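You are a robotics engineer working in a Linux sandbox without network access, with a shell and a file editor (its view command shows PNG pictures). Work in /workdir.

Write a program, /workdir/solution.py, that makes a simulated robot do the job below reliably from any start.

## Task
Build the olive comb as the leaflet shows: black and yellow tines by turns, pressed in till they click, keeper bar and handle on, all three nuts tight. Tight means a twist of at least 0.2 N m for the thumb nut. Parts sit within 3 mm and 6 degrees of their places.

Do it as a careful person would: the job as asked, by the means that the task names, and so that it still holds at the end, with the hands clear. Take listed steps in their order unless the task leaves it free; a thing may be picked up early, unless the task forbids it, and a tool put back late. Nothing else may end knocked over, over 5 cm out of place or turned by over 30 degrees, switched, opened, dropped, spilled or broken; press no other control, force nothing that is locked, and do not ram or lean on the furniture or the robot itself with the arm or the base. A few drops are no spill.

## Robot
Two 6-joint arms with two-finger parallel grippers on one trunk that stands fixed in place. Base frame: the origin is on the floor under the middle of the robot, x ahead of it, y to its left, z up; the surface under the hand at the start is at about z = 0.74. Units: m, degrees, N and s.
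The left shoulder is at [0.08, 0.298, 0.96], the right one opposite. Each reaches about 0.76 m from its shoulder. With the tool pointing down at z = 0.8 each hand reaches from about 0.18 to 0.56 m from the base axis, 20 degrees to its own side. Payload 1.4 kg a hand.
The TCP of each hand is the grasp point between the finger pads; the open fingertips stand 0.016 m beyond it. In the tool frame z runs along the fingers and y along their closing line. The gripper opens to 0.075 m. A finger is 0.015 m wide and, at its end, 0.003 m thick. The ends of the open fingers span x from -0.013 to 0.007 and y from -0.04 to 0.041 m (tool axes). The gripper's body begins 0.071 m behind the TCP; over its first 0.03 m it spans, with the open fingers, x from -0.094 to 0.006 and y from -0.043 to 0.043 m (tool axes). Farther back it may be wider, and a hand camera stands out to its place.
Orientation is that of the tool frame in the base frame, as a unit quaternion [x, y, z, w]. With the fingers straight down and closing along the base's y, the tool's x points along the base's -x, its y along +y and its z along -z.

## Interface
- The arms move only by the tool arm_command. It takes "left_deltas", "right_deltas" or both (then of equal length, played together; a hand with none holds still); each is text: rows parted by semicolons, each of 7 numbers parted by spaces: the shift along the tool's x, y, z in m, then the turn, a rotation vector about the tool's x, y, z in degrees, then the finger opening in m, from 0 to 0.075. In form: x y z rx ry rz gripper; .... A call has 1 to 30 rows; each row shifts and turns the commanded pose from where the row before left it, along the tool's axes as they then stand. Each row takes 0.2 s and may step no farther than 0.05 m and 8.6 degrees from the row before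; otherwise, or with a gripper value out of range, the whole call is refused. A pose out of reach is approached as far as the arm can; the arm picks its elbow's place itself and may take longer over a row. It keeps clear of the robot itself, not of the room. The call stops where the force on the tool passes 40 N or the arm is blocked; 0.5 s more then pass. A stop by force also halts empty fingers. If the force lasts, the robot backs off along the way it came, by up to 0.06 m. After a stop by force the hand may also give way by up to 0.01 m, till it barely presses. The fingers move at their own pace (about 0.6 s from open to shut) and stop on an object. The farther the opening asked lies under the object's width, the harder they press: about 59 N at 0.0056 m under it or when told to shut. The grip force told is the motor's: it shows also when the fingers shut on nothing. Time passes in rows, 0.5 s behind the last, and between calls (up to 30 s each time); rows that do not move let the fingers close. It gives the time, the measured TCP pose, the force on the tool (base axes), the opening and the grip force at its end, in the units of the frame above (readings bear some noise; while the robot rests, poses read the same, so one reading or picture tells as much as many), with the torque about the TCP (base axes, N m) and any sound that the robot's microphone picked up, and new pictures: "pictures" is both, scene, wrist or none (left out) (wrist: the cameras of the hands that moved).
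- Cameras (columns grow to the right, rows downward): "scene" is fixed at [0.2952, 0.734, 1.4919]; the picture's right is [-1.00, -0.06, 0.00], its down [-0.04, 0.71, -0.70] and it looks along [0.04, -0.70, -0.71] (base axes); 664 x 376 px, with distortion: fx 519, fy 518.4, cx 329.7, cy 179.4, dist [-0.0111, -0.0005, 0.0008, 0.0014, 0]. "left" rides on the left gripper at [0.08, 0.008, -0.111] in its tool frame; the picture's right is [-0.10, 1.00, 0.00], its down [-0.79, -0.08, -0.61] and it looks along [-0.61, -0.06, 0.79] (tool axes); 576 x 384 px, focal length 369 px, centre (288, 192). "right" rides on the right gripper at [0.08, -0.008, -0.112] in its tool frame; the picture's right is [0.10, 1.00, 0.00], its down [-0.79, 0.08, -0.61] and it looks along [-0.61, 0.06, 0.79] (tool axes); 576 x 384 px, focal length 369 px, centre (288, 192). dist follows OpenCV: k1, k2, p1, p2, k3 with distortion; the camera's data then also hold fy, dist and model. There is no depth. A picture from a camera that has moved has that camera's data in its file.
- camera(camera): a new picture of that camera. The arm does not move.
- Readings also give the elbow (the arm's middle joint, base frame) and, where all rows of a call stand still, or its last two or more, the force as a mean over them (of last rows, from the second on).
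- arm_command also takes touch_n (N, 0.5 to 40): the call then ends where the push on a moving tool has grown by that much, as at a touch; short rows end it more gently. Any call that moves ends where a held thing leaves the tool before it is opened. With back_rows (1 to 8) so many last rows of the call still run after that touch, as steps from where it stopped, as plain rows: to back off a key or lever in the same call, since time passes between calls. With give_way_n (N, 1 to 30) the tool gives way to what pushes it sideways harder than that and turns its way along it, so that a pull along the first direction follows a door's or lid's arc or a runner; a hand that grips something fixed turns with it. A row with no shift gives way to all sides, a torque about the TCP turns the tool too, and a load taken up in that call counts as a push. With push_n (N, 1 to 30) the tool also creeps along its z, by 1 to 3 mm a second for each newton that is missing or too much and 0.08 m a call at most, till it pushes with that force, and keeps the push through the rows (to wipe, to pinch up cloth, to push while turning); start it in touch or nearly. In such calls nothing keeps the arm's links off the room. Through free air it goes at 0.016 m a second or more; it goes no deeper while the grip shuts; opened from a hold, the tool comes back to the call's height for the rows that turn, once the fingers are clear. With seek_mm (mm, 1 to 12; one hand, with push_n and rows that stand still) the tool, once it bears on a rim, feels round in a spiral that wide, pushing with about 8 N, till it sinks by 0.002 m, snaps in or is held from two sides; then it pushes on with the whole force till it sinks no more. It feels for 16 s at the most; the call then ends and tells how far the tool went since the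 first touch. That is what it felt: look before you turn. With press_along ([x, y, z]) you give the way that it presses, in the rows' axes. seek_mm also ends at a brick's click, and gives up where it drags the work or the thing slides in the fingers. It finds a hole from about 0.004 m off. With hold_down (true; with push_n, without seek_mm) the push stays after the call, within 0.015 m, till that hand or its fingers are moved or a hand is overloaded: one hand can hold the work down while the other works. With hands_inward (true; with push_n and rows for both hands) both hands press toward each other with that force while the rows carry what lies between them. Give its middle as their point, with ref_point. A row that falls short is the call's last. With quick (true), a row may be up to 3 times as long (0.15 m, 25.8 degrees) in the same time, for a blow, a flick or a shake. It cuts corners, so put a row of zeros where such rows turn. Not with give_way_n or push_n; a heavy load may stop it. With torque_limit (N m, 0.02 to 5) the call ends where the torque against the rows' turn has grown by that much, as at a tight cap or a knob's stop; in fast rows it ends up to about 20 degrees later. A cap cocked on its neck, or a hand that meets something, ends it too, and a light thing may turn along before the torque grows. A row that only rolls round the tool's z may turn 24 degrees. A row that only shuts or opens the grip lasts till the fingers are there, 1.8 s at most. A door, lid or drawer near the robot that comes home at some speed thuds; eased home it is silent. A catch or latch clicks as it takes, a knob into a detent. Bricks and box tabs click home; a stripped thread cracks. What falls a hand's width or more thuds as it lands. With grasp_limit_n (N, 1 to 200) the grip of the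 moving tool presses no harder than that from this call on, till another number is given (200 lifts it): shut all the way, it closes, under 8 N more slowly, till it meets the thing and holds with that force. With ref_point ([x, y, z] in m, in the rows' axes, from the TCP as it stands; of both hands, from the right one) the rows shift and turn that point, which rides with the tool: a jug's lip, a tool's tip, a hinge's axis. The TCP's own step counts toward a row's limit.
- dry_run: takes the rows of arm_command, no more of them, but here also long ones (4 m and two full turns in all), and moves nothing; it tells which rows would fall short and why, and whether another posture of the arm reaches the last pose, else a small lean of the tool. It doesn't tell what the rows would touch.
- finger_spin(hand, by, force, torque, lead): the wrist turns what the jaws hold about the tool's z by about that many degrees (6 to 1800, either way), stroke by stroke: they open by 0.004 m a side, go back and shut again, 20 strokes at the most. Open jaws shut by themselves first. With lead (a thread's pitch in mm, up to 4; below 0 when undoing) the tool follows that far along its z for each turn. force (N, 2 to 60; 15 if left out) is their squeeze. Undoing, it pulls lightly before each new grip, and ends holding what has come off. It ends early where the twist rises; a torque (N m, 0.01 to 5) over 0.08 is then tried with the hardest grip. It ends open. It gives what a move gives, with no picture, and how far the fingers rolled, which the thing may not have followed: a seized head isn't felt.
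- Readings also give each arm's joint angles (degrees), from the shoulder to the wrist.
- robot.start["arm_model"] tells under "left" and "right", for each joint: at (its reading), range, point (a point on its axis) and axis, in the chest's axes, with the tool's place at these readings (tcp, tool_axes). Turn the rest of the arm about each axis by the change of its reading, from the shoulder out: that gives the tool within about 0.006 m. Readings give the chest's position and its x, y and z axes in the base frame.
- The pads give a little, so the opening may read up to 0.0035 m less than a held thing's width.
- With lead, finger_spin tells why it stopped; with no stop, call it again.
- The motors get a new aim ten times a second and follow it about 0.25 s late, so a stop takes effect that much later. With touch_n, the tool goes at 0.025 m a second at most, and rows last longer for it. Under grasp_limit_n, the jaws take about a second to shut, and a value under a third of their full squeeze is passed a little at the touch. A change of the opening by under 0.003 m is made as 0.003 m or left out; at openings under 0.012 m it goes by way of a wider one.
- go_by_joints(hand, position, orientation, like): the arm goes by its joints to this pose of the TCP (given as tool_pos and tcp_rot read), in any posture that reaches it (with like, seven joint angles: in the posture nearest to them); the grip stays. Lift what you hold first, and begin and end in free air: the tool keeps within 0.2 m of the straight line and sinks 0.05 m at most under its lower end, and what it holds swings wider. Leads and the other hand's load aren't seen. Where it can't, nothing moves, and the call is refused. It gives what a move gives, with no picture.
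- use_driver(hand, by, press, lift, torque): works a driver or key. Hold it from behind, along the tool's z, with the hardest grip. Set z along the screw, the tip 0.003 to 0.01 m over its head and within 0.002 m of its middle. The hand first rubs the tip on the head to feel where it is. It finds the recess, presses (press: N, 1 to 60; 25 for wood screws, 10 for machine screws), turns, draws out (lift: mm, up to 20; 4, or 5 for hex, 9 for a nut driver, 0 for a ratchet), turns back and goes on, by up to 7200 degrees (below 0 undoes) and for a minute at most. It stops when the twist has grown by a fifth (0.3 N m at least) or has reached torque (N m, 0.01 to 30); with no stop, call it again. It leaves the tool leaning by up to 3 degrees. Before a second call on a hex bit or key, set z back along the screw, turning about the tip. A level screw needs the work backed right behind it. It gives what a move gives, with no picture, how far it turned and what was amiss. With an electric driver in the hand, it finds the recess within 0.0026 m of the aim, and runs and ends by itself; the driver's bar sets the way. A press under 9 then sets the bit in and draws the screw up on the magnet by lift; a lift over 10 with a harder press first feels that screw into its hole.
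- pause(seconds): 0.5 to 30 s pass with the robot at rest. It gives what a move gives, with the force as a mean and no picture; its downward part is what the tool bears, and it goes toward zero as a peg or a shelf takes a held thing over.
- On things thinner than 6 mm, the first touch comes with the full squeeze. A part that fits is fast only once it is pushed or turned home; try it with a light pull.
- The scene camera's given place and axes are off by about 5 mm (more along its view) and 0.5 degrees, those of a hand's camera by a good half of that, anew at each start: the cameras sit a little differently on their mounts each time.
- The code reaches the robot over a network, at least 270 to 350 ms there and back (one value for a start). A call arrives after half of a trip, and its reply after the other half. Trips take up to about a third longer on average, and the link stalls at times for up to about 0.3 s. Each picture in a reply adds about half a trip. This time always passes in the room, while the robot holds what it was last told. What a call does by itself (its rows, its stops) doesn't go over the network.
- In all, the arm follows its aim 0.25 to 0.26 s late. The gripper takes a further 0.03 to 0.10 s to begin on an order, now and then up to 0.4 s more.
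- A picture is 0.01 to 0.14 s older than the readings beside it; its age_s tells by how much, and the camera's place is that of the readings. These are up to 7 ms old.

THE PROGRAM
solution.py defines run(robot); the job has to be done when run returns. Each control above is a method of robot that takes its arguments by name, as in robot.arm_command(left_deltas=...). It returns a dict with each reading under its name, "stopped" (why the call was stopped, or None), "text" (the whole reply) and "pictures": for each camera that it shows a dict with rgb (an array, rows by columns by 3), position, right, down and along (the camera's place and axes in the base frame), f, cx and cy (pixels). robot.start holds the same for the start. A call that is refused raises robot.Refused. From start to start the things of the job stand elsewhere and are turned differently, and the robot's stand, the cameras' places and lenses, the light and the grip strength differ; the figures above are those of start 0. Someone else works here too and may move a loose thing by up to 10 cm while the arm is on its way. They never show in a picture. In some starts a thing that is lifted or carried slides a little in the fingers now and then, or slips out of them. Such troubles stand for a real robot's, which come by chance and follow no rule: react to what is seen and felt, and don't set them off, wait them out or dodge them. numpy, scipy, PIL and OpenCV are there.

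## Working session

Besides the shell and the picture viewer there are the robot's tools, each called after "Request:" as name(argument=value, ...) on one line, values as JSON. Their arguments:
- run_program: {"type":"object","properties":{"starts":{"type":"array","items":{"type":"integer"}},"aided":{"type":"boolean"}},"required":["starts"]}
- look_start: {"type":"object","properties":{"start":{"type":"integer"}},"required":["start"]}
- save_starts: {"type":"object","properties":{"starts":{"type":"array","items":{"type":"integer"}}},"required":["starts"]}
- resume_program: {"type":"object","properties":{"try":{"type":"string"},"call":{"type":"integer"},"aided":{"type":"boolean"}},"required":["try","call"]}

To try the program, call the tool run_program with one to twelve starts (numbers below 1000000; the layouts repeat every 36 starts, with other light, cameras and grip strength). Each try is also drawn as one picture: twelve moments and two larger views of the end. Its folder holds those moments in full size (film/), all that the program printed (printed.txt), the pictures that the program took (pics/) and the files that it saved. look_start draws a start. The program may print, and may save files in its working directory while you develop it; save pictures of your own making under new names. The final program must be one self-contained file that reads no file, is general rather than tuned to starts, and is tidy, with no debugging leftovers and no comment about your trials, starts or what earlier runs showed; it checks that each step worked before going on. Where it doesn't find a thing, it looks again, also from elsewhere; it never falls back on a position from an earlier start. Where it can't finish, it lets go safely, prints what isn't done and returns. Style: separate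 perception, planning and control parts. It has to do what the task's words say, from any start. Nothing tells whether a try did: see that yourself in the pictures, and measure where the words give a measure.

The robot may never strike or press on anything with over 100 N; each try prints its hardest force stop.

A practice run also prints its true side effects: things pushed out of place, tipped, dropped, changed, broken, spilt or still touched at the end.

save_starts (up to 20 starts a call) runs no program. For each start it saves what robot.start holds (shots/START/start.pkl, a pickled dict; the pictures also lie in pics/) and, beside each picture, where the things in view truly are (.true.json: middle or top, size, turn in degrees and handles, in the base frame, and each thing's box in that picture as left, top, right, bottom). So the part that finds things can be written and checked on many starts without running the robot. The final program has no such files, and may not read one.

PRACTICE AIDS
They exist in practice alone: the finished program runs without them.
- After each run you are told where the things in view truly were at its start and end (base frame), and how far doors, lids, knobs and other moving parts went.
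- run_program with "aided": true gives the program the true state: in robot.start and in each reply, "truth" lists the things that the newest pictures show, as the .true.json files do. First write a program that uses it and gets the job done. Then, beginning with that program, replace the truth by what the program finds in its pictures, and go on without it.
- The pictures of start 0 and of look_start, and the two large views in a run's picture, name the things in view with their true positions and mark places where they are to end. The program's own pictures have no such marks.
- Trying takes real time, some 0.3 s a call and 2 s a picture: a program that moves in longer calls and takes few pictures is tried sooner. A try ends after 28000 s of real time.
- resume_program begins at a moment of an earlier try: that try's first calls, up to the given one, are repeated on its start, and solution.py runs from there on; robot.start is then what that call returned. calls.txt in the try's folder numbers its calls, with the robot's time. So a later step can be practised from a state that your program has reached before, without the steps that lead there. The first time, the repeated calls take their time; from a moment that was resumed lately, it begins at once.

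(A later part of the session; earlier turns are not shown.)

Request:
run_program(starts=[77,54,104,44,45,50,59,60,106,37,38,51], aided=true)

```text
start 77: the program ran to its end; ended at 462 s after 193 calls; force stops 0; side effects: none; picture: runs/021_start77/film.png
truly, at the start (base frame, m): comb head middle [0.493, 0.245, 0.767], turned 94.0 degrees; keeper bar middle [0.323, -0.163, 0.746], turned -83.0 degrees; comb handle middle [0.46, -0.239, 0.753], turned -9.0 degrees; long tine middle [0.315, 0.3, 0.794], turned -88.0 degrees; long tine middle [0.316, 0.264, 0.794], turned -88.0 degrees; long tine middle [0.317, 0.228, 0.794], turned -88.0 degrees; long tine middle [0.319, 0.192, 0.794], turned -88.0 degrees; long tine middle [0.32, 0.156, 0.794], turned -88.0 degrees; long tine middle [0.322, 0.12, 0.794], turned -88.0 degrees; short tine middle [0.267, 0.28, 0.783], turned -88.0 degrees; short tine middle [0.269, 0.244, 0.783], turned -88.0 degrees; short tine middle [0.27, 0.208, 0.783], turned -88.0 degrees; short tine middle [0.272, 0.172, 0.783], turned -88.0 degrees; short tine middle [0.273, 0.136, 0.783], turned -88.0 degrees; thumb nut middle [0.546, -0.225, 0.748], turned -86.0 degrees; thumb nut middle [0.641, -0.281, 0.748], turned 53.0 degrees
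truly, at the end (base frame, m): comb head middle [0.493, 0.245, 0.767], turned 94.0 degrees; keeper bar middle [0.323, -0.163, 0.746], turned -83.0 degrees; comb handle middle [0.46, -0.239, 0.753], turned -9.0 degrees; long tine middle [0.315, 0.3, 0.794], turned -88.0 degrees; long tine middle [0.316, 0.264, 0.794], turned -88.0 degrees; long tine middle [0.317, 0.228, 0.794], turned -88.0 degrees; long tine middle [0.319, 0.192, 0.794], turned -88.0 degrees; long tine middle [0.32, 0.156, 0.794], turned -88.0 degrees; long tine middle [0.322, 0.12, 0.794], turned -88.0 degrees; short tine middle [0.267, 0.28, 0.783], turned -88.0 degrees; short tine middle [0.269, 0.244, 0.783], turned -88.0 degrees; short tine middle [0.27, 0.208, 0.783], turned -88.0 degrees; short tine middle [0.272, 0.172, 0.783], turned -88.0 degrees; short tine middle [0.273, 0.136, 0.783], turned -88.0 degrees; thumb nut middle [0.546, -0.225, 0.748], turned -86.0 degrees; thumb nut middle [0.641, -0.281, 0.748], turned 53.0 degrees
^^^^^^^^^^^^^^^^^^^^^^^^^^^
  File "solution.py", line 2489, in g
    r = f(self, *a, **k)
  File "solution.py", line 1985, in find
    raise Lost(name)
<run_path>.Lost: the nut 3 is not where it was

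start 54: the program ran to its end; ended at 1057 s after 397 calls; force stops 0; side effects: none; picture: runs/021_start54/film.png
truly, at the start (base frame, m): comb head middle [0.68, 0.13, 0.767], turned 95.0 degrees; keeper bar middle [0.423, -0.311, 0.746], turned 92.0 degrees; comb handle middle [0.605, -0.188, 0.753], turned 3.0 degrees; long tine middle [0.567, 0.23, 0.794], turned -124.0 degrees; long tine middle [0.547, 0.2, 0.794], turned -124.0 degrees; long tine middle [0.528, 0.17, 0.794], turned -124.0 degrees; long tine middle [0.508, 0.14, 0.794], turned -124.0 degrees; long tine middle [0.488, 0.11, 0.794], turned -124.0 degrees; long tine middle [0.468, 0.08, 0.794], turned -124.0 degrees; short tine middle [0.517, 0.241, 0.783], turned -124.0 degrees; short tine middle [0.498, 0.211, 0.783], turned -124.0 degrees; short tine middle [0.478, 0.181, 0.783], turned -124.0 degrees; short tine middle [0.458, 0.151, 0.783], turned -124.0 degrees; short tine middle [0.438, 0.121, 0.783], turned -124.0 degrees; thumb nut middle [0.532, -0.193, 0.748], turned -74.0 degrees; thumb nut middle [0.714, -0.31, 0.748], turned -15.0 degrees
truly, at the end (base frame, m): comb head middle [0.481, -0.144, 0.767], turned -82.0 degrees; keeper bar middle [0.522, -0.533, 0.746], turned 0.0 degrees; comb handle middle [0.466, -0.336, 0.753], turned -121.0 degrees; long tine middle [0.512, -0.119, 0.803], turned 159.0 degrees; long tine middle [0.5, -0.04, 0.803], turned -172.0 degrees; long tine middle [0.506, -0.079, 0.803], turned -157.0 degrees; long tine middle [0.518, -0.158, 0.803], turned -171.0 degrees; long tine middle [0.451, -0.016, 0.746], turned -173.0 degrees; long tine middle [0.476, 0.074, 0.794], turned -120.0 degrees; short tine middle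 [0.509, -0.099, 0.792], turned -143.0 degrees; short tine middle [0.503, -0.059, 0.792], turned -127.0 degrees; short tine middle [0.515, -0.139, 0.792], turned -112.0 degrees; short tine middle [0.52, -0.178, 0.792], turned -173.0 degrees; short tine middle [0.526, -0.218, 0.792], turned 142.0 degrees; thumb nut middle [0.432, -0.039, 0.752], turned -176.0 degrees; thumb nut middle [0.611, -0.436, 0.748], turned -21.0 degrees
GAVE UP the right arm cannot go where it should

start 104: the program ran to its end; ended at 2352 s after 989 calls; force stops 0; side effects: none; picture: runs/021_start104/film.png
truly, at the start (base frame, m): comb head middle [0.741, -0.056, 0.767], turned -87.0 degrees; keeper bar middle [0.44, -0.349, 0.746], turned -78.0 degrees; comb handle middle [0.568, -0.184, 0.753], turned 28.0 degrees; long tine middle [0.517, 0.247, 0.794], turned -85.0 degrees; long tine middle [0.52, 0.211, 0.794], turned -85.0 degrees; long tine middle [0.524, 0.175, 0.794], turned -85.0 degrees; long tine middle [0.527, 0.139, 0.794], turned -85.0 degrees; long tine middle [0.531, 0.103, 0.794], turned -85.0 degrees; long tine middle [0.534, 0.068, 0.794], turned -85.0 degrees; short tine middle [0.471, 0.224, 0.783], turned -85.0 degrees; short tine middle [0.474, 0.188, 0.783], turned -85.0 degrees; short tine middle [0.478, 0.153, 0.783], turned -85.0 degrees; short tine middle [0.481, 0.117, 0.783], turned -85.0 degrees; short tine middle [0.485, 0.081, 0.783], turned -85.0 degrees; thumb nut middle [0.662, -0.292, 0.748], turned -93.0 degrees; thumb nut middle [0.673, -0.422, 0.748], turned 115.0 degrees
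truly, at the end (base frame, m): comb head middle [0.51, -0.318, 0.767], turned -29.0 degrees; keeper bar middle [0.526, -0.288, 0.774], turned -29.0 degrees; comb handle middle [0.465, -0.402, 0.753], turned -28.0 degrees; long tine middle [0.614, -0.337, 0.803], turned -134.0 degrees; long tine middle [0.579, -0.317, 0.803], turned 61.0 degrees; long tine middle [0.544, -0.298, 0.803], turned 61.0 degrees; long tine middle [0.509, -0.278, 0.803], turned 61.0 degrees; long tine middle [0.474, -0.259, 0.803], turned 121.0 degrees; long tine middle [0.439, -0.239, 0.803], turned 136.0 degrees; short tine middle [0.596, -0.327, 0.792], turned 105.0 degrees; short tine middle [0.561, -0.308, 0.792], turned 90.0 degrees; short tine middle [0.527, -0.288, 0.792], turned 91.0 degrees; short tine middle [0.492, -0.268, 0.792], turned 121.0 degrees; short tine middle [0.457, -0.249, 0.792], turned 120.0 degrees; thumb nut middle [0.651, -0.358, 0.789], turned 66.0 degrees; thumb nut middle [0.402, -0.218, 0.789], turned -165.0 degrees
done

start 44: the program ran to its end; ended at 2489 s after 1063 calls; force stops 0; side effects: none; picture: runs/021_start44/film.png
truly, at the start (base frame, m): comb head middle [0.625, 0.048, 0.767], turned -89.0 degrees; keeper bar middle [0.425, -0.12, 0.746], turned -86.0 degrees; comb handle middle [0.499, -0.199, 0.753], turned 10.0 degrees; long tine middle [0.457, 0.351, 0.794], turned -79.0 degrees; long tine middle [0.464, 0.315, 0.794], turned -79.0 degrees; long tine middle [0.47, 0.28, 0.794], turned -79.0 degrees; long tine middle [0.477, 0.244, 0.794], turned -79.0 degrees; long tine middle [0.483, 0.209, 0.794], turned -79.0 degrees; long tine middle [0.49, 0.174, 0.794], turned -79.0 degrees; short tine middle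 [0.413, 0.324, 0.783], turned -79.0 degrees; short tine middle [0.42, 0.289, 0.783], turned -79.0 degrees; short tine middle [0.426, 0.253, 0.783], turned -79.0 degrees; short tine middle [0.433, 0.218, 0.783], turned -79.0 degrees; short tine middle [0.439, 0.183, 0.783], turned -79.0 degrees; thumb nut middle [0.702, -0.263, 0.748], turned 51.0 degrees; thumb nut middle [0.593, -0.358, 0.748], turned -52.0 degrees
truly, at the end (base frame, m): comb head middle [0.469, -0.04, 0.767], turned -87.0 degrees; keeper bar middle [0.504, -0.039, 0.774], turned -87.0 degrees; comb handle middle [0.374, -0.044, 0.753], turned -88.0 degrees; long tine middle [0.508, -0.138, 0.803], turned -88.0 degrees; long tine middle [0.506, -0.098, 0.803], turned -89.0 degrees; long tine middle [0.504, -0.058, 0.803], turned -162.0 degrees; long tine middle [0.502, -0.018, 0.803], turned -176.0 degrees; long tine middle [0.5, 0.022, 0.803], turned -176.0 degrees; long tine middle [0.498, 0.062, 0.803], turned 33.0 degrees; short tine middle [0.507, -0.118, 0.792], turned -89.0 degrees; short tine middle [0.505, -0.078, 0.792], turned -102.0 degrees; short tine middle [0.503, -0.038, 0.792], turned -102.0 degrees; short tine middle [0.501, 0.002, 0.792], turned -102.0 degrees; short tine middle [0.499, 0.042, 0.792], turned -117.0 degrees; thumb nut middle [0.51, -0.181, 0.789], turned -60.0 degrees; thumb nut middle [0.496, 0.105, 0.789], turned 105.0 degrees
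done

start 45: the program ran to its end; ended at 2583 s after 1063 calls; force stops 0; side effects: none; picture: runs/021_start45/film.png
truly, at the start (base frame, m): comb head middle [0.687, 0.165, 0.767], turned 90.0 degrees; keeper bar middle [0.434, -0.16, 0.746], turned -89.0 degrees; comb handle middle [0.545, -0.245, 0.753], turned 178.0 degrees; long tine middle [0.463, 0.341, 0.794], turned -55.0 degrees; long tine middle [0.484, 0.312, 0.794], turned -55.0 degrees; long tine middle [0.505, 0.282, 0.794], turned -55.0 degrees; long tine middle [0.525, 0.253, 0.794], turned -55.0 degrees; long tine middle [0.546, 0.224, 0.794], turned -55.0 degrees; long tine middle [0.567, 0.194, 0.794], turned -55.0 degrees; short tine middle [0.434, 0.299, 0.783], turned -55.0 degrees; short tine middle [0.455, 0.269, 0.783], turned -55.0 degrees; short tine middle [0.476, 0.24, 0.783], turned -55.0 degrees; short tine middle [0.497, 0.211, 0.783], turned -55.0 degrees; short tine middle [0.517, 0.181, 0.783], turned -55.0 degrees; thumb nut middle [0.672, -0.217, 0.748], turned -94.0 degrees; thumb nut middle [0.604, -0.169, 0.748], turned 55.0 degrees
truly, at the end (base frame, m): comb head middle [0.483, -0.048, 0.767], turned -91.0 degrees; keeper bar middle [0.517, -0.048, 0.774], turned 90.0 degrees; comb handle middle [0.388, -0.046, 0.753], turned -92.0 degrees; long tine middle [0.515, -0.149, 0.803], turned -165.0 degrees; long tine middle [0.516, -0.109, 0.803], turned -1.0 degrees; long tine middle [0.516, -0.069, 0.803], turned 0.0 degrees; long tine middle [0.517, -0.029, 0.803], turned 0.0 degrees; long tine middle [0.517, 0.011, 0.803], turned 0.0 degrees; long tine middle [0.518, 0.051, 0.803], turned 74.0 degrees; short tine middle [0.516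, -0.129, 0.792], turned 104.0 degrees; short tine middle [0.516, -0.089, 0.792], turned 135.0 degrees; short tine middle [0.517, -0.049, 0.792], turned 119.0 degrees; short tine middle [0.517, -0.009, 0.792], turned 120.0 degrees; short tine middle [0.518, 0.031, 0.792], turned 119.0 degrees; thumb nut middle [0.518, 0.094, 0.789], turned 56.0 degrees; thumb nut middle [0.515, -0.192, 0.789], turned 20.0 degrees
done

start 50: the program ran to its end; ended at 2124 s after 872 calls; force stops 0; side effects: none; picture: runs/021_start50/film.png
truly, at the start (base frame, m): comb head middle [0.649, -0.112, 0.767], turned -90.0 degrees; keeper bar middle [0.426, -0.465, 0.746], turned -96.0 degrees; comb handle middle [0.602, -0.421, 0.753], turned 24.0 degrees; long tine middle [0.496, 0.16, 0.794], turned -86.0 degrees; long tine middle [0.498, 0.124, 0.794], turned -86.0 degrees; long tine middle [0.501, 0.088, 0.794], turned -86.0 degrees; long tine middle [0.503, 0.052, 0.794], turned -86.0 degrees; long tine middle [0.505, 0.016, 0.794], turned -86.0 degrees; long tine middle [0.507, -0.02, 0.794], turned -86.0 degrees; short tine middle [0.449, 0.138, 0.783], turned -86.0 degrees; short tine middle [0.451, 0.103, 0.783], turned -86.0 degrees; short tine middle [0.454, 0.067, 0.783], turned -86.0 degrees; short tine middle [0.456, 0.031, 0.783], turned -86.0 degrees; short tine middle [0.458, -0.005, 0.783], turned -86.0 degrees; thumb nut middle [0.732, -0.407, 0.748], turned 128.0 degrees; thumb nut middle [0.693, -0.504, 0.748], turned -96.0 degrees
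truly, at the end (base frame, m): comb head middle [0.514, -0.289, 0.767], turned -29.0 degrees; keeper bar middle [0.53, -0.258, 0.774], turned -29.0 degrees; comb handle middle [0.469, -0.374, 0.753], turned -27.0 degrees; long tine middle [0.618, -0.308, 0.803], turned -74.0 degrees; long tine middle [0.583, -0.288, 0.803], turned -60.0 degrees; long tine middle [0.548, -0.269, 0.803], turned -60.0 degrees; long tine middle [0.513, -0.25, 0.803], turned -179.0 degrees; long tine middle [0.478, -0.23, 0.803], turned -44.0 degrees; long tine middle [0.443, -0.211, 0.803], turned 32.0 degrees; short tine middle [0.6, -0.298, 0.792], turned -89.0 degrees; short tine middle [0.565, -0.279, 0.792], turned -74.0 degrees; short tine middle [0.53, -0.259, 0.792], turned -59.0 degrees; short tine middle [0.495, -0.24, 0.792], turned -59.0 degrees; short tine middle [0.46, -0.22, 0.792], turned -59.0 degrees; thumb nut middle [0.655, -0.329, 0.789], turned 92.0 degrees; thumb nut middle [0.405, -0.19, 0.789], turned 17.0 degrees
done

start 59: the program ran to its end; ended at 3531 s after 1549 calls; force stops 0; side effects: none; picture: runs/021_start59/film.png
truly, at the start (base frame, m): comb head middle [0.641, -0.003, 0.767], turned 93.0 degrees; keeper bar middle [0.461, -0.255, 0.746], turned -92.0 degrees; comb handle middle [0.534, -0.274, 0.753], turned 6.0 degrees; long tine middle [0.466, 0.276, 0.794], turned -77.0 degrees; long tine middle [0.474, 0.241, 0.794], turned -77.0 degrees; long tine middle [0.482, 0.206, 0.794], turned -77.0 degrees; long tine middle [0.49, 0.171, 0.794], turned -77.0 degrees; long tine middle [0.498, 0.136, 0.794], turned -77.0 degrees; long tine middle [0.506, 0.101, 0.794], turned -77.0 degrees; short tine middle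 [0.423, 0.248, 0.783], turned -77.0 degrees; short tine middle [0.431, 0.213, 0.783], turned -77.0 degrees; short tine middle [0.439, 0.178, 0.783], turned -77.0 degrees; short tine middle [0.447, 0.143, 0.783], turned -77.0 degrees; short tine middle [0.456, 0.108, 0.783], turned -77.0 degrees; thumb nut middle [0.68, -0.233, 0.748], turned 49.0 degrees; thumb nut middle [0.645, -0.293, 0.748], turned -92.0 degrees
truly, at the end (base frame, m): comb head middle [0.513, -0.289, 0.767], turned -19.0 degrees; keeper bar middle [0.524, -0.257, 0.774], turned -19.0 degrees; comb handle middle [0.482, -0.381, 0.753], turned -18.0 degrees; long tine middle [0.618, -0.29, 0.803], turned -125.0 degrees; long tine middle [0.58, -0.277, 0.803], turned 71.0 degrees; long tine middle [0.543, -0.264, 0.803], turned 72.0 degrees; long tine middle [0.505, -0.251, 0.803], turned 71.0 degrees; long tine middle [0.467, -0.237, 0.803], turned 146.0 degrees; long tine middle [0.429, -0.224, 0.803], turned 147.0 degrees; short tine middle [0.599, -0.284, 0.792], turned 115.0 degrees; short tine middle [0.562, -0.27, 0.792], turned 101.0 degrees; short tine middle [0.524, -0.257, 0.792], turned 101.0 degrees; short tine middle [0.486, -0.244, 0.792], turned 145.0 degrees; short tine middle [0.448, -0.231, 0.792], turned 146.0 degrees; thumb nut middle [0.659, -0.304, 0.789], turned 36.0 degrees; thumb nut middle [0.389, -0.21, 0.789], turned -42.0 degrees
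done

start 60: the program ran to its end; ended at 2707 s after 1089 calls; force stops 0; side effects: none; picture: runs/021_start60/film.png
truly, at the start (base frame, m): comb head middle [0.595, -0.034, 0.767], turned 161.0 degrees; keeper bar middle [0.446, -0.312, 0.746], turned -68.0 degrees; comb handle middle [0.613, -0.247, 0.753], turned 169.0 degrees; long tine middle [0.465, 0.303, 0.794], turned -72.0 degrees; long tine middle [0.476, 0.269, 0.794], turned -72.0 degrees; long tine middle [0.487, 0.235, 0.794], turned -72.0 degrees; long tine middle [0.498, 0.2, 0.794], turned -72.0 degrees; long tine middle [0.508, 0.166, 0.794], turned -72.0 degrees; long tine middle [0.519, 0.132, 0.794], turned -72.0 degrees; short tine middle [0.425, 0.272, 0.783], turned -72.0 degrees; short tine middle [0.435, 0.237, 0.783], turned -72.0 degrees; short tine middle [0.446, 0.203, 0.783], turned -72.0 degrees; short tine middle [0.457, 0.169, 0.783], turned -72.0 degrees; short tine middle [0.468, 0.134, 0.783], turned -72.0 degrees; thumb nut middle [0.734, -0.355, 0.748], turned 102.0 degrees; thumb nut middle [0.616, -0.381, 0.748], turned -143.0 degrees
truly, at the end (base frame, m): comb head middle [0.448, -0.073, 0.767], turned -118.0 degrees; keeper bar middle [0.477, -0.088, 0.774], turned -118.0 degrees; comb handle middle [0.365, -0.027, 0.753], turned -119.0 degrees; long tine middle [0.431, -0.177, 0.803], turned 137.0 degrees; long tine middle [0.45, -0.142, 0.803], turned -27.0 degrees; long tine middle [0.469, -0.106, 0.803], turned -28.0 degrees; long tine middle [0.487, -0.071, 0.803], turned -27.0 degrees; long tine middle [0.506, -0.035, 0.803], turned -27.0 degrees; long tine middle [0.525, 0.0, 0.803], turned 62.0 degrees; short tine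 middle [0.441, -0.159, 0.792], turned 16.0 degrees; short tine middle [0.459, -0.124, 0.792], turned 2.0 degrees; short tine middle [0.478, -0.088, 0.792], turned 2.0 degrees; short tine middle [0.497, -0.053, 0.792], turned 47.0 degrees; short tine middle [0.515, -0.018, 0.792], turned 31.0 degrees; thumb nut middle [0.545, 0.038, 0.789], turned 111.0 degrees; thumb nut middle [0.411, -0.215, 0.789], turned -21.0 degrees
done

start 106: the program ran to its end; ended at 513 s after 158 calls; force stops 0; side effects: none; picture: runs/021_start106/film.png
truly, at the start (base frame, m): comb head middle [0.592, 0.082, 0.767], turned 92.0 degrees; keeper bar middle [0.345, -0.212, 0.746], turned 102.0 degrees; comb handle middle [0.461, -0.092, 0.753], turned -12.0 degrees; long tine middle [0.474, 0.373, 0.794], turned -89.0 degrees; long tine middle [0.475, 0.337, 0.794], turned -89.0 degrees; long tine middle [0.476, 0.301, 0.794], turned -89.0 degrees; long tine middle [0.477, 0.265, 0.794], turned -89.0 degrees; long tine middle [0.478, 0.229, 0.794], turned -89.0 degrees; long tine middle [0.478, 0.193, 0.794], turned -89.0 degrees; short tine middle [0.427, 0.354, 0.783], turned -89.0 degrees; short tine middle [0.428, 0.318, 0.783], turned -89.0 degrees; short tine middle [0.428, 0.282, 0.783], turned -89.0 degrees; short tine middle [0.429, 0.246, 0.783], turned -89.0 degrees; short tine middle [0.43, 0.21, 0.783], turned -89.0 degrees; thumb nut middle [0.613, -0.125, 0.748], turned 58.0 degrees; thumb nut middle [0.77, -0.214, 0.748], turned 87.0 degrees
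truly, at the end (base frame, m): comb head middle [0.592, 0.082, 0.767], turned 92.0 degrees; keeper bar middle [0.345, -0.212, 0.746], turned 102.0 degrees; comb handle middle [0.371, -0.033, 0.753], turned -139.0 degrees; long tine middle [0.474, 0.373, 0.794], turned -89.0 degrees; long tine middle [0.475, 0.337, 0.794], turned -89.0 degrees; long tine middle [0.476, 0.301, 0.794], turned -89.0 degrees; long tine middle [0.477, 0.265, 0.794], turned -89.0 degrees; long tine middle [0.478, 0.229, 0.794], turned -89.0 degrees; long tine middle [0.478, 0.193, 0.794], turned -89.0 degrees; short tine middle [0.427, 0.354, 0.783], turned -89.0 degrees; short tine middle [0.428, 0.318, 0.783], turned -89.0 degrees; short tine middle [0.428, 0.282, 0.783], turned -89.0 degrees; short tine middle [0.429, 0.246, 0.783], turned -89.0 degrees; short tine middle [0.43, 0.21, 0.783], turned -89.0 degrees; thumb nut middle [0.613, -0.125, 0.748], turned 58.0 degrees; thumb nut middle [0.76, -0.225, 0.748], turned 84.0 degrees
GAVE UP the nut 1 is not where it was

start 37: the program ran to its end; ended at 2208 s after 939 calls; force stops 0; side effects: none; picture: runs/021_start37/film.png
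truly, at the start (base frame, m): comb head middle [0.479, -0.089, 0.767], turned -83.0 degrees; keeper bar middle [0.286, -0.366, 0.746], turned -92.0 degrees; comb handle middle [0.346, -0.244, 0.753], turned 2.0 degrees; long tine middle [0.382, 0.329, 0.794], turned -60.0 degrees; long tine middle [0.4, 0.298, 0.794], turned -60.0 degrees; long tine middle [0.418, 0.266, 0.794], turned -60.0 degrees; long tine middle [0.436, 0.235, 0.794], turned -60.0 degrees; long tine middle [0.453, 0.204, 0.794], turned -60.0 degrees; long tine middle [0.471, 0.173, 0.794], turned -60.0 degrees; short tine middle [0.349, 0.29, 0.783], turned -60.0 degrees; short tine middle [0.367, 0.258, 0.783], turned -60.0 degrees; short tine middle [0.385, 0.227, 0.783], turned -60.0 degrees; short tine middle [0.403, 0.196, 0.783], turned -60.0 degrees; short tine middle [0.421, 0.165, 0.783], turned -60.0 degrees; thumb nut middle [0.608, -0.266, 0.748], turned -78.0 degrees; thumb nut middle [0.402, -0.412, 0.748], turned -49.0 degrees
truly, at the end (base frame, m): comb head middle [0.357, 0.028, 0.767], turned -69.0 degrees; keeper bar middle [0.388, 0.04, 0.774], turned 111.0 degrees; comb handle middle [0.267, -0.008, 0.753], turned -68.0 degrees; long tine middle [0.424, -0.053, 0.803], turned -127.0 degrees; long tine middle [0.41, -0.016, 0.803], turned -159.0 degrees; long tine middle [0.396, 0.022, 0.803], turned -159.0 degrees; long tine middle [0.382, 0.059, 0.803], turned -97.0 degrees; long tine middle [0.367, 0.096, 0.803], turned -100.0 degrees; long tine middle [0.353, 0.134, 0.803], turned 20.0 degrees; short tine middle [0.417, -0.034, 0.792], turned -99.0 degrees; short tine middle [0.403, 0.003, 0.792], turned -69.0 degrees; short tine middle [0.389, 0.04, 0.792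], turned -70.0 degrees; short tine middle [0.375, 0.078, 0.792], turned -70.0 degrees; short tine middle [0.36, 0.115, 0.792], turned -53.0 degrees; thumb nut middle [0.439, -0.093, 0.789], turned 8.0 degrees; thumb nut middle [0.338, 0.174, 0.789], turned 24.0 degrees
done

start 38: the program ran to its end; ended at 2228 s after 909 calls; force stops 0; side effects: none; picture: runs/021_start38/film.png
truly, at the start (base frame, m): comb head middle [0.483, -0.196, 0.767], turned -165.0 degrees; keeper bar middle [0.329, -0.482, 0.746], turned -82.0 degrees; comb handle middle [0.478, -0.445, 0.753], turned 27.0 degrees; long tine middle [0.576, 0.188, 0.794], turned -103.0 degrees; long tine middle [0.568, 0.153, 0.794], turned -103.0 degrees; long tine middle [0.56, 0.118, 0.794], turned -103.0 degrees; long tine middle [0.552, 0.082, 0.794], turned -103.0 degrees; long tine middle [0.544, 0.047, 0.794], turned -103.0 degrees; long tine middle [0.536, 0.012, 0.794], turned -103.0 degrees; short tine middle [0.525, 0.181, 0.783], turned -103.0 degrees; short tine middle [0.517, 0.146, 0.783], turned -103.0 degrees; short tine middle [0.509, 0.111, 0.783], turned -103.0 degrees; short tine middle [0.501, 0.076, 0.783], turned -103.0 degrees; short tine middle [0.493, 0.041, 0.783], turned -103.0 degrees; thumb nut middle [0.624, -0.399, 0.748], turned 77.0 degrees; tine board middle [0.532, 0.105, 0.748], turned -103.0 degrees
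truly, at the end (base frame, m): comb head middle [0.387, -0.049, 0.767], turned -60.0 degrees; keeper bar middle [0.417, -0.032, 0.774], turned 120.0 degrees; comb handle middle [0.306, -0.098, 0.753], turned -58.0 degrees; long tine middle [0.466, -0.119, 0.803], turned -151.0 degrees; long tine middle [0.447, -0.085, 0.803], turned -165.0 degrees; long tine middle [0.427, -0.05, 0.803], turned -165.0 degrees; long tine middle [0.407, -0.015, 0.803], turned -150.0 degrees; long tine middle [0.387, 0.02, 0.803], turned -150.0 degrees; long tine middle [0.367, 0.054, 0.803], turned -45.0 degrees; short tine middle [0.437, -0.067, 0.792], turned -120.0 degrees; short tine middle [0.417, -0.032, 0.792], turned -120.0 degrees; short tine middle [0.397, 0.002, 0.792], turned -90.0 degrees; short tine middle [0.377, 0.037, 0.792], turned -106.0 degrees; thumb nut middle [0.488, -0.157, 0.789], turned 84.0 degrees; thumb nut middle [0.346, 0.092, 0.789], turned -147.0 degrees; thumb nut middle [0.363, -0.063, 0.767], turned 35.0 degrees
done

start 51: the program ran to its end; ended at 2125 s after 882 calls; force stops 0; side effects: none; picture: runs/021_start51/film.png
truly, at the start (base frame, m): comb head middle [0.604, 0.049, 0.767], turned 95.0 degrees; keeper bar middle [0.323, -0.201, 0.746], turned 96.0 degrees; comb handle middle [0.49, -0.28, 0.753], turned -21.0 degrees; long tine middle [0.45, 0.369, 0.794], turned -88.0 degrees; long tine middle [0.451, 0.333, 0.794], turned -88.0 degrees; long tine middle [0.452, 0.297, 0.794], turned -88.0 degrees; long tine middle [0.453, 0.261, 0.794], turned -88.0 degrees; long tine middle [0.455, 0.225, 0.794], turned -88.0 degrees; long tine middle [0.456, 0.189, 0.794], turned -88.0 degrees; short tine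 middle [0.403, 0.349, 0.783], turned -88.0 degrees; short tine middle [0.404, 0.313, 0.783], turned -88.0 degrees; short tine middle [0.405, 0.277, 0.783], turned -88.0 degrees; short tine middle [0.406, 0.242, 0.783], turned -88.0 degrees; short tine middle [0.407, 0.206, 0.783], turned -88.0 degrees; thumb nut middle [0.762, -0.229, 0.748], turned 117.0 degrees; thumb nut middle [0.582, -0.212, 0.748], turned 157.0 degrees
truly, at the end (base frame, m): comb head middle [0.437, 0.026, 0.767], turned 141.0 degrees; keeper bar middle [0.416, 0.0, 0.774], turned 141.0 degrees; comb handle middle [0.498, 0.099, 0.753], turned 141.0 degrees; long tine middle [0.338, 0.063, 0.803], turned -145.0 degrees; long tine middle [0.369, 0.038, 0.803], turned -144.0 degrees; long tine middle [0.4, 0.012, 0.803], turned -144.0 degrees; long tine middle [0.431, -0.013, 0.803], turned -144.0 degrees; long tine middle [0.462, -0.039, 0.803], turned -129.0 degrees; long tine middle [0.493, -0.064, 0.803], turned -130.0 degrees; short tine middle [0.354, 0.05, 0.792], turned -115.0 degrees; short tine middle [0.385, 0.025, 0.792], turned -115.0 degrees; short tine middle [0.416, 0.0, 0.792], turned -115.0 degrees; short tine middle [0.447, -0.026, 0.792], turned -114.0 degrees; short tine middle [0.478, -0.051, 0.792], turned -115.0 degrees; thumb nut middle [0.526, -0.091, 0.789], turned -6.0 degrees; thumb nut middle [0.305, 0.09, 0.789], turned 172.0 degrees
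done
```

```bash
cd /workdir && cat dev/tr.sh dev/lg.sh && sh dev/tr.sh 021 | cut -c1-170
```

```text
#!/bin/bash
# tr.sh RUNPREFIX : troubles per start
for d in /workdir/runs/$1*; do echo "== $(basename $d)"; awk '/SNAP [a-z]/ && !/SNAP trouble/ {s=$4" "$5" "$6} /TROUBLE|GAVE|Error/ {print s": "$0}' $d/out.txt | sed "s/TROUBLE the //; s/is not where it was/LOST/; s/'//g" | cut -c1-170; done
#!/bin/bash
# lg.sh RUN from to : log lines between calls
awk -v a=$2 -v b=$3 '{n=substr($1,2)+0} n>=a && n<=b' /workdir/runs/$1/out.txt | sed 's/bias.*F/F/; s/  */ /g' | cut -c1-${4:-170}
== 021_start104
== 021_start106
yellow tine 5: [62 160] nut 1 LOST [arrange, move, take, reach_for, glance]
yellow tine 5: [70 190] nut 1 LOST [arrange, move, take, reach_for, glance]
yellow tine 5: [76 204] nut 1 LOST [arrange, bring_within_reach, slide, reach_for]
yellow tine 5: [82 222] nut 1 LOST [arrange, bring_within_reach, slide, reach_for]
yellow tine 5: [100 286] nut 1 LOST [arrange, move, take, reach_for, glance]
yellow tine 5: [108 316] nut 1 LOST [arrange, move, take, reach_for, glance]
yellow tine 5: [116 347] nut 1 LOST [arrange, move, take, reach_for, glance]
yellow tine 5: [124 377] nut 1 LOST [arrange, move, take, reach_for, glance]
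yellow tine 5: [132 408] nut 1 LOST [arrange, move, take, reach_for, glance]
yellow tine 5: [140 440] nut 1 LOST [arrange, move, take, reach_for, glance]
yellow tine 5: [148 470] nut 1 LOST [arrange, move, take, reach_for, glance]
yellow tine 5: [156 504] nut 1 LOST [arrange, move, take, reach_for, glance]
yellow tine 5: [156 504] GAVE UP the nut 1 LOST
== 021_start37
bar  : [309 696] right arm cannot go where it should [fit, insert, settle, glide, check]
bar  : [319 739] bar LOST [fit, take, reach_for, make_sure]
nut 2 : [775 1802] nut 2 LOST [fit, take, reach_for]
== 021_start38
== 021_start44
nut 3 : [795 1918] nut 3 LOST [fit, take, reach_for, glance]
== 021_start45
nut 2 : [266 679] nut 2 or its seat is out of reach [fit]
nut 3 : [832 2063] nut 3 LOST [fit, take, reach_for]
== 021_start50
== 021_start51
== 021_start54
yellow tine 2: [113 274] nut 3 LOST [arrange, move, take, reach_for]
yellow tine 2: [121 302] nut 3 LOST [arrange, move, take, reach_for, glance]
yellow tine 2: [129 334] nut 3 LOST [arrange, move, take, reach_for, glance]
yellow tine 5: [260 672] head LOST [fit, insert, make_sure, glance]
black tine 5: [358 943] rack LOST [fit, take, reach_for]
black tine 5: [372 996] right arm was stopped on its way [fit, insert, travel]
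black tine 5: [392 1041] GAVE UP the right arm cannot go where it should
== 021_start59
bar  : [393 888] bar does not go onto its seat [fit, insert]
bar  : [406 937] handle LOST [arrange, move, set_down, travel, follow, play, mind_load]
bar  : [525 1189] bar does not go onto its seat [fit, insert]
bar  : [637 1428] bar does not go onto its seat [fit, insert]
bar  : [711 1571] head LOST [fit, insert, glance]
bar  : [714 1589] right arm was stopped on its way [fit, insert, travel]
bar  : [806 1761] bar does not go onto its seat [fit, insert]
bar  : [896 1931] bar does not go onto its seat [fit, insert]
bar  : [908 1972] bar LOST [fit, insert, travel, follow, play, mind_load]
bar  : [914 1996] bar LOST [fit, take, reach_for, glance]
== 021_start60
nut 1 : [846 2068] head LOST [tighten, run_down, aim, reach_for, make_sure, glance]
== 021_start77
```

```bash
cd /workdir && export OMP_NUM_THREADS=1 && cat dev/tight.py | head -40; python dev/tight.py 021 | cut -c1-200
```

```text
from rp import *
import re
def segs_of(d):
    lines=open(d+'/out.txt').read().split('\n');segs=[];st=None
    for l in lines:
        m=re.match(r'\[(\d+) ',l)
        if not m: continue
        i=int(m[1])
        if 'SNAP' in l and 'trouble' not in l or 'GAVE' in l or 'real time' in l:
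            if st: segs.append((st,i,nut));st=None
            nut=l[-5:] if 'SNAP nut' in l else None
        if '> let_go head' in l and nut: st=i
    return lines,segs
for d in sorted(glob.glob(f'/workdir/runs/{sys.argv[1]}*')):
    R=Run(os.path.basename(d));lines,segs=segs_of(d)
    for a,b,n in segs:
        out=[]
        for i in [i for i in R.P if a<=i<=b]:
            T=R.L[i][2]['truth'];w=R.world(i);H=[t for t in T if t['name']=='comb head']
            if not H: continue
            H=H[0];p=(on_table(*H['centre'][:2],H['yaw']*DEG)@shift(y=.035)@w.place[n])[:3,3]
            N=[t for t in T if 'nut' in t['name'] and length(t['centre'][:2]-p[:2])<.015]
            if N: out.append((N[0]['yaw']-H['yaw'],N[0]['centre'][2]))
        tw=[l.split()[-1][1:4] for l in lines if '< twist' in l and a<=int(l[1:].split()[0])<=b]
        if out: print(d[-2:],n,[int((y-out[0][0])%360) for y,z in out],out[0][1],out[-1][1],*tw[-6:])
04 nut 3 [0, 0, 125, 248, 14, 139, 264, 28, 155, 280, 280, 49, 0, 317, 314, 278] 0.795 0.789 .54 .38 .28 .46 .43 .45
04 nut 1 [0, 0, 120, 240, 0, 121, 241, 2, 122, 243, 243, 4, 355, 335] 0.795 0.789 .42 .38 .59 .34 .56 .60
37 nut 1 [0, 0, 4, 7, 10, 11, 13, 16, 358, 334] 0.795 0.789 .34 .38 .41 .54 .52 .53
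37 nut 3 [0, 0, 123, 246, 9, 134, 256, 21, 144, 269, 31, 359, 337] 0.795 0.789 .26 .18 .47 .44 .44 .60
38 nut 2 [0, 0, 6, 12, 14, 17, 21, 25, 25, 358, 336] 0.795 0.789 .55 .49 .41 .45 .53 .56
38 nut 1 [0, 0, 125, 248, 13, 138, 264, 28, 154, 279, 45, 358, 335] 0.795 0.789 .22 .34 .37 .43 .63 .65
44 nut 2 [0, 0, 4, 11, 13, 16, 20, 23, 356, 313, 309, 275] 0.795 0.789 .34 .36 .61 .49 .44 .59
44 nut 1 [0, 0, 124, 247, 10, 133, 257, 21, 143, 268, 36, 357, 333] 0.795 0.789 .37 .36 .47 .45 .56 .59
45 nut 2 [0, 0, 1, 4, 127, 250, 14, 138, 261, 24, 356, 356, 314, 310, 308] 0.795 0.789 .29 .30 .38 .51 .63 .71
45 nut 1 [0, 0, 124, 248, 9, 134, 256, 21, 146, 268, 33, 356, 332] 0.795 0.789 .34 .42 .45 .45 .54 .49
50 nut 3 [0, 0, 1, 3, 6, 9, 13, 18, 1, 338] 0.795 0.789 .30 .33 .44 .43 .55 .51
50 nut 1 [0, 0, 121, 241, 1, 121, 242, 3, 125, 246, 84, 39, 2, 338] 0.795 0.789 .22 .38 .35 .48 .69 .65
51 nut 2 [0, 0, 120, 241, 1, 121, 241, 2, 123, 247, 8, 4, 321, 317, 279] 0.795 0.789 .32 .43 .44 .51 .47 .55
51 nut 3 [0, 0, 2, 6, 10, 13, 17, 19, 359, 337] 0.795 0.789 .42 .35 .45 .45 .58 .48
59 nut 2 [0, 0, 3, 5, 7, 11, 14, 17, 17, 358, 336] 0.795 0.789 .30 .45 .45 .46 .51 .54
59 nut 1 [0, 0, 120, 239, 1, 121, 241, 2, 123, 244, 6, 356, 340] 0.795 0.789 .36 .35 .39 .35 .68 .63
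60 nut 3 [0, 0, 124, 248, 12, 136, 259, 23, 148, 273, 37, 359, 330] 0.795 0.789 .35 .31 .40 .49 .35 .26
60 nut 1 [0, 0, 122, 244, 5, 127, 247, 8, 133, 255, 15, 358, 324, 324, 324, 324, 324, 324, 324, 324, 292] 0.795 0.789 .37 .53 .40 .41 .39 .44
```

```bash
cd /workdir && grep -il "crack" runs/021*/out.txt; grep -h TEXT runs/021*/out.txt | sed 's/^[^T]*TEXT//; s/[0-9.]\+/N/g' | sort | uniq -c | sort -rn | cut -c1-200 | head; for s in 104 44 51 60 37; do echo == $s; awk '/SNAP nut|SNAP handle/ {printf "\n%s %s %s: ",$1,$4,$5} /> wring/ {printf " W%s",$1} /> twist/ {side=substr($5,1,1)} /< twist/ {printf " %s", substr($5,1,4)} /< wring/ {printf " %s %s",side,$5}' runs/021_start$s/out.txt | sed 's/ 0\./ ./g'; echo; done
```

```text
    108   heard: snap
     18  stopped in row N (left hand): the torque grew by the amount asked; the commanded pose is now the measured one 
     16  stopped in row N (right hand): the torque grew by the amount asked; the commanded pose is now the measured one 
      2  stopped in row N (right hand): the held thing left the tool; the commanded pose is now the measured one 
      1  stopped in row N (right hand): the force on the tool changed by as much as was asked; the commanded pose now lies on the row's line, as far along as the tool got 
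      1   right hand out of reach, approached as far as the arm can: row N (row N: joint N, N at its end (N is at the shoulder); short by N m and N degrees)
      1   right hand out of reach, approached as far as the arm can: row N (row N: joint N at its end (N is at the shoulder); short by N m and N degrees)
      1   heard: thud
== 104

[263 nut 3:  W[468 .18 .14 .12 .15 .26 .17 .25 .26 .25 .31 .30 .24 l False W[494 .21 .24 .32 .32 .38 .28 .54 .38 .28 .46 .43 .45 l True
[517 nut 1:  W[777 .34 .32 .42 .38 .59 .34 .56 .60 l True
[796 handle : 
[829 nut 2:  W[970 .38 .31 .47 .43 .49 .49 .55 r True
== 44

[325 nut 2:  W[473 .27 .34 .18 .17 .24 .21 .29 .27 .30 .31 .25 .27 r False W[498 .24 .29 .45 .32 .39 .34 .36 .61 .49 .44 .59 r True
[519 nut 1:  W[752 .21 .33 .37 .36 .47 .45 .56 .59 l True
[771 handle : 
[790 nut 3:  W[1020 .33 .30 .22 .34 .33 .34 .20 .33 r False W[1043 .36 .24 .39 .32 .32 .52 .45 .50 r True
== 51

[277 nut 2:  W[489 .13 .21 .23 .18 .20 .15 .27 .30 .24 .42 .22 .27 l False W[515 .22 .34 .48 .41 .37 .26 .32 .43 .44 .51 .47 .55 l True
[537 nut 3:  W[696 .23 .19 .30 .42 .35 .45 .45 .58 .48 r True
[715 handle : 
[746 nut 1:  W[863 .22 .22 .40 .40 .50 .37 .44 .46 l True
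== 60

[297 nut 3:  W[504 .29 .23 .32 .34 .43 .49 .35 .31 .40 .49 .35 .26 l True
[530 nut 1:  W[823 .30 .26 .31 .39 .39 .47 .43 .44 .31 .40 .32 .28 l False W[875 .27 .33 .52 .35 .45 .33 .37 .53 .40 .41 .39 .44 l True
[897 handle : 
[932 nut 2:  W[1071 .37 .36 .54 .48 .52 r True
== 37

[348 nut 1:  W[500 .33 .26 .27 .34 .34 .38 .41 .54 .52 .53 r True
[520 nut 3:  W[730 .17 .23 .26 .18 .47 .44 .44 .60 l True
[748 handle : 
[771 nut 2:  W[918 .29 .22 .25 .28 .45 .31 .36 .40 l True
```

```bash
cd /workdir && cat dev/rec.py && cat build.py && sh dev/lg.sh 021_start45 485 530 140 | grep -v "> twist" | head -70
```

```text
# ---------------- dev only
import pickle, time as _time, traceback, base64, zlib
np.set_printoptions(precision=2, suppress=True, linewidth=200)
_OUT = []
import sys as _sys, types as _types
_m = _sys.modules['solx'] = _types.ModuleType('solx')
for _c in (Lead, Step): _c.__module__ = 'solx'; setattr(_m, _c.__name__, _c)
_REC = None
def say(*a):
    _OUT.append('[%d %.0f] ' % (len(_REC.log) - 1, _REC.t) + ' '.join(('%.2f' % x) if isinstance(x, float) else str(x) for x in a))
class Rec:
    def __init__(s, robot):
        global _REC
        _REC = s
        s.robot = robot; s.start = robot.start; s.Refused = robot.Refused; s.log = [('start', {}, robot.start)]; s.t = robot.start.get('time', 0); s.snaps = {}; s.job = None; s.t0 = _time.time()
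    def __getattr__(s, name):
        def f(**kw):
            r = getattr(s.robot, name)(**kw)
            k = dict(r); s.t = r.get('time', s.t)
            if r.get('pictures'):
                k['pictures'] = {c: {**p, 'rgb': None} for c, p in r['pictures'].items()}
                if s.job: k['world'] = zlib.compress(pickle.dumps(s.job.world.__dict__), 1)
            if s.job: k['aim_before'] = dict(s.job.arms.aim)
            k['real'] = _time.time() - s.t0
            s.log.append((name, kw, k))
            extra = [l for l in r['text'].split('\n') if 'out of reach' in l or not l.startswith(('time', 'left', 'right', 'chest', 'stops so', 'stopped'))]
            if name != 'camera' and (extra or r.get('stopped')): say('  TEXT', r.get('stopped') or '', '|'.join(extra)[:300])
            return r
        return f
    def snap(s, label):
        j = s.job
        s.snaps[label] = (len(s.log) - 1 + SNAP_BASE * (s.start['time'] > 0), zlib.compress(pickle.dumps((j.world.__dict__, {k: v for k, v in j.arms.__dict__.items() if k not in ('robot', 'world', 'reply')}, {k: v for k, v in j.__dict__.items() if k not in ('arms', 'world', 'lookout', 'hands', 'start')}, {k: v for k, v in j.hands.__dict__.items() if k not in ('arms', 'world', 'lookout')})), 1))
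        say('SNAP', label)
    def save(s):
        say('real time', _time.time() - s.t0, 'cpu', _time.process_time(), 'pictures', sum(len(r.get('pictures') or ()) for _, _, r in s.log))
        pickle.dump(s.log, open('log.pkl', 'wb')); pickle.dump(s.snaps, open('snaps.pkl', 'wb')); open('out.txt', 'w').write('\n'.join(_OUT) + '\n')
_fitted = fitted
_M = []
def fitted(*a, **k):
    t, m = _fitted(*a, **k); _M.append('%d/%d' % (m.shown, m.expected)); return t, m
def _seeing(f):
    def g(world, view, name, *a, **k):
        before = world.place[name]; _M.clear()
        tool = world.pose(view.camera)
        ok = f(world, view, name, *a, **k); d = inverse(before) @ world.place[name]
        say('  ' + f.__name__, view.camera, name, ok, *_M, (d[:3, 3] / MM).round(1), (rotation_vector(d) / DEG).round(1), 'arm', ((world.pose(view.camera) - tool)[:3, 3] / MM).round(1))
        return ok
    return g
track, recognise = _seeing(track), _seeing(recognise)
def _moving(f):
    def g(self, side, goal, *a, **k):
        r = f(self, side, goal, *a, **k)
        say('   ', f.__name__, side[0], (goal[:3, 3] / MM).round(), 'lean %d' % round(np.arccos(-goal[2, 2]) / DEG), 'miss', (self.miss(side, goal) / MM).round(1), 'bias', (self.lead[side].terms[:, 0] / DEG).round(1), self.lead[side].terms[:, 1].round(1), 'F', self.reply[side + '_contact_force'], 'gap %.1f' % (self.world.gap[side] / MM))
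        return r
    return g
Arms.travel, Arms.glide = _moving(Arms.travel), _moving(Arms.glide)
def _short(x):
    if isinstance(x, np.ndarray): return '(%.3f %.3f %d)' % (x[0, 3], x[1, 3], yaw_of(x) / DEG) if x.shape == (4, 4) else str(x.round(3)) if x.size < 7 else 'arr%d' % len(x)
    if isinstance(x, Step): return x.name
    if isinstance(x, View): return 'v'
    if isinstance(x, (tuple, list)): return '(' + ' '.join(map(_short, x)) + ')'
    return '%.4f' % x if isinstance(x, float) else str(x)[:30]
def _traced(f):
    def g(self, *a, **k):
        say('>', f.__name__, *map(_short, a))
        r = f(self, *a, **k)
        if r is not None: say('<', f.__name__, _short(r))
        return r
    return g
for _c, _names in ((Hands, 'take insert set_down let_go move put_back slide'), (NutRunner, 'wring run_down'), (Lookout, 'survey find_again find sits review'), (Arms, 'press twist')):
    for _n in _names.split():
        if hasattr(_c, _n): setattr(_c, _n, _traced(getattr(_c, _n)))
_hos = height_over_seat
def height_over_seat(world, view, name, seat):
    _M.clear(); h = _hos(world, view, name, seat); say('  HEIGHT', name, h and float(h / MM), *_M, truth(name[:3], world.pose(name)[:3, 3])); return h
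_pa = plan_arrangement
def plan_arrangement(world, steps):
    t = _time.process_time(); m = _pa(world, steps); say('  PLAN', _short(m[::-1]), 'cpu', _time.process_time() - t); return m
_do = Job.do
def _do2(self, step):
    try: return _do(self, step)
    except Trouble as t:
        say('TROUBLE', t, [f.name for f in traceback.extract_tb(t.__traceback__) if f.name != 'g'][2:]); _REC.snap('trouble%d' % (len(_REC.log) - 1)); raise
Job.do = _do2
def truth(name, near=None):
    for _, _, r in _REC.log[::-1]:
        if r.get('pictures'):
            ts = [t for t in r.get('truth') or [] if name in t['name']]
            if near is not None: ts = sorted(ts, key=lambda t: length(np.array(t['centre']) - near))[:1]
            return [(t['centre'], t['yaw'], t['tilt']) for t in ts]
def run(robot):
    rec = Rec(robot)
    try:
        resumed = robot.start.get('time', 1) > 0
        if resumed:
            first = robot.start if 'left_tool_pos' in robot.start else robot.pause(seconds=0.5)
            rec.start = {**first, 'pictures': {'scene': dict(right=[1, 0, 0], down=[0, 1, 0], along=[0, 0, 1], position=[0, 0, 0])}}
        job = rec.job = Job(rec)
        if SNAP and resumed:
            w, a, j, h = pickle.loads(zlib.decompress(base64.b64decode(SNAP)))
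            job.world.__dict__.update(w); job.arms.__dict__.update(a); job.__dict__.update(j); job.hands.__dict__.update(h)
        main(job, rec, SNAP_LABEL if resumed else None)
    except Exception:
        say(traceback.format_exc()); print(_OUT[-1][-200:])
    finally:
        rec.save()
# build.py [final | devmain [run snaplabel]]
import glob,sys,pickle,zlib,base64
s=''.join(open(f).read() for f in sorted(glob.glob('/workdir/src/*.py'))).rstrip()+'\n'
open('/workdir/dev/sol.py','w').write(s)
if len(sys.argv)>1:
    if sys.argv[1]!='final':
        snap=label=None;n=0
        if len(sys.argv)>2:
            label=sys.argv[3];n,b=pickle.load(open(glob.glob(f'/workdir/runs/{sys.argv[2]}/snaps.pkl')[0],'rb'))[label];snap=base64.b64encode(b).decode();print('resume at call',n)
        s+=open('/workdir/dev/rec.py').read()+open(f'/workdir/dev/{sys.argv[1]}.py').read()+f'\nSNAP_LABEL={label!r}\nSNAP={snap!r}\nSNAP_BASE={n}\n'
    compile(s,'s','exec')
    open('/workdir/solution.py','w').write(s)
[486 1242] TEXT stopped in row 5 (right hand): the torque grew by the amount asked; the commanded pose is now the measured one 
[487 1243] > wring
[488 1250] travel r [ 200. -500. 1000.] lean 0 miss [-0.2 -0.6 -0.5] F [3.5, -3.7, 3.0] gap 36.0
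[489 1254] travel l [519. 85. 853.] lean 10 miss [ 1.7 -1.4 4.6] F [4.7, -3.5, 0.6] gap 40.6
[490 1254] track left head True 336/448 343/458 [-1.2 -1.2 0. ] [ 0. 0. -0.] arm [ 0.1 -0.3 -0.1]
[491 1259] travel l [517. 74. 784.] lean 10 miss [3.2 1.9 0.3] F [-0.3, 1.0, 0.2] gap 40.6
[492 1260] glide l [517. 74. 784.] lean 10 miss [-0.9 0.4 -1.9] F [9.8, -4.5, -1.3] gap 40.6
[493 1262] glide l [517. 74. 784.] lean 10 miss [-0.1 0.2 0.5] F [0.6, 0.5, -0.8] gap 40.6
[494 1268] travel r [ 486. -212. 856.] lean 0 miss [ 0.9 -0.3 2. ] F [0.2, -0.6, 0.1] gap 36.0
[495 1268] track right head True 333/414 327/413 [ 0.5 -0.7 -0. ] [-0. 0. -0.] arm [ 0.5 0.2 -0.1]
[496 1272] travel r [ 486. -213. 801.] lean 0 miss [ 0.4 -0. -0.3] F [-1.7, -0.1, 1.0] gap 36.0
[498 1274] < twist 0.2080
[499 1276] < twist 0.1946
[500 1277] < twist 0.1465
[501 1278] < twist 0.1814
[502 1279] < twist 0.2673
[503 1280] < twist 0.2373
[504 1281] < twist 0.1905
[505 1282] < twist 0.2426
[506 1283] < twist 0.2685
[507 1284] < twist 0.4089
[508 1285] < twist 0.2962
[509 1286] < twist 0.3095
[511 1290] < wring False
[511 1290] > run_down
[512 1297] travel r [ 485. -213. 856.] lean 0 miss [-0. -1.7 -0.2] F [1.3, 0.6, 0.2] gap 36.0
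[513 1297] track right head True 330/412 328/409 [-0.7 2.4 0. ] [-0. 0. -1.7] arm [-0.4 -1.2 -0. ]
[514 1301] travel r [ 484. -212. 801.] lean 0 miss [-0.2 0.1 0. ] F [1.0, 0.0, 0.8] gap 36.0
[516 1304] TEXT stopped in row 2 (right hand): the torque grew by the amount asked; the commanded pose is now the measured one 
[517 1306] > wring
[518 1308] travel r [ 483. -212. 856.] lean 0 miss [ 1.2 -0.7 -1.4] F [-10.9, -1.8, -0.9] gap 36.0
[519 1308] track right head True 329/409 329/410 [-0.7 -6.6 -0. ] [ 0. -0. 1.7] arm [0.3 0.9 0.1]
[520 1313] travel r [ 481. -211. 801.] lean 0 miss [0.1 0.1 1.5] F [0.1, -0.5, 0.6] gap 36.0
[522 1316] < twist 0.3858
[523 1317] < twist 0.5158
[524 1318] < twist 0.6316
[525 1319] < twist 0.7195
[527 1322] < wring True
[527 1322] > sits right nut 2
[529 1330] travel l [ 200. 500. 1000.] lean 0 miss [ 2.8 -0.6 -8.9] F [1.0, 1.9, 0.7] gap 40.6
[530 1336] travel r [ 427. -224. 931.] lean 12 miss [-0.2 -1.9 1.1] F [-0.3, -0.8, 1.1] gap 36.0
```

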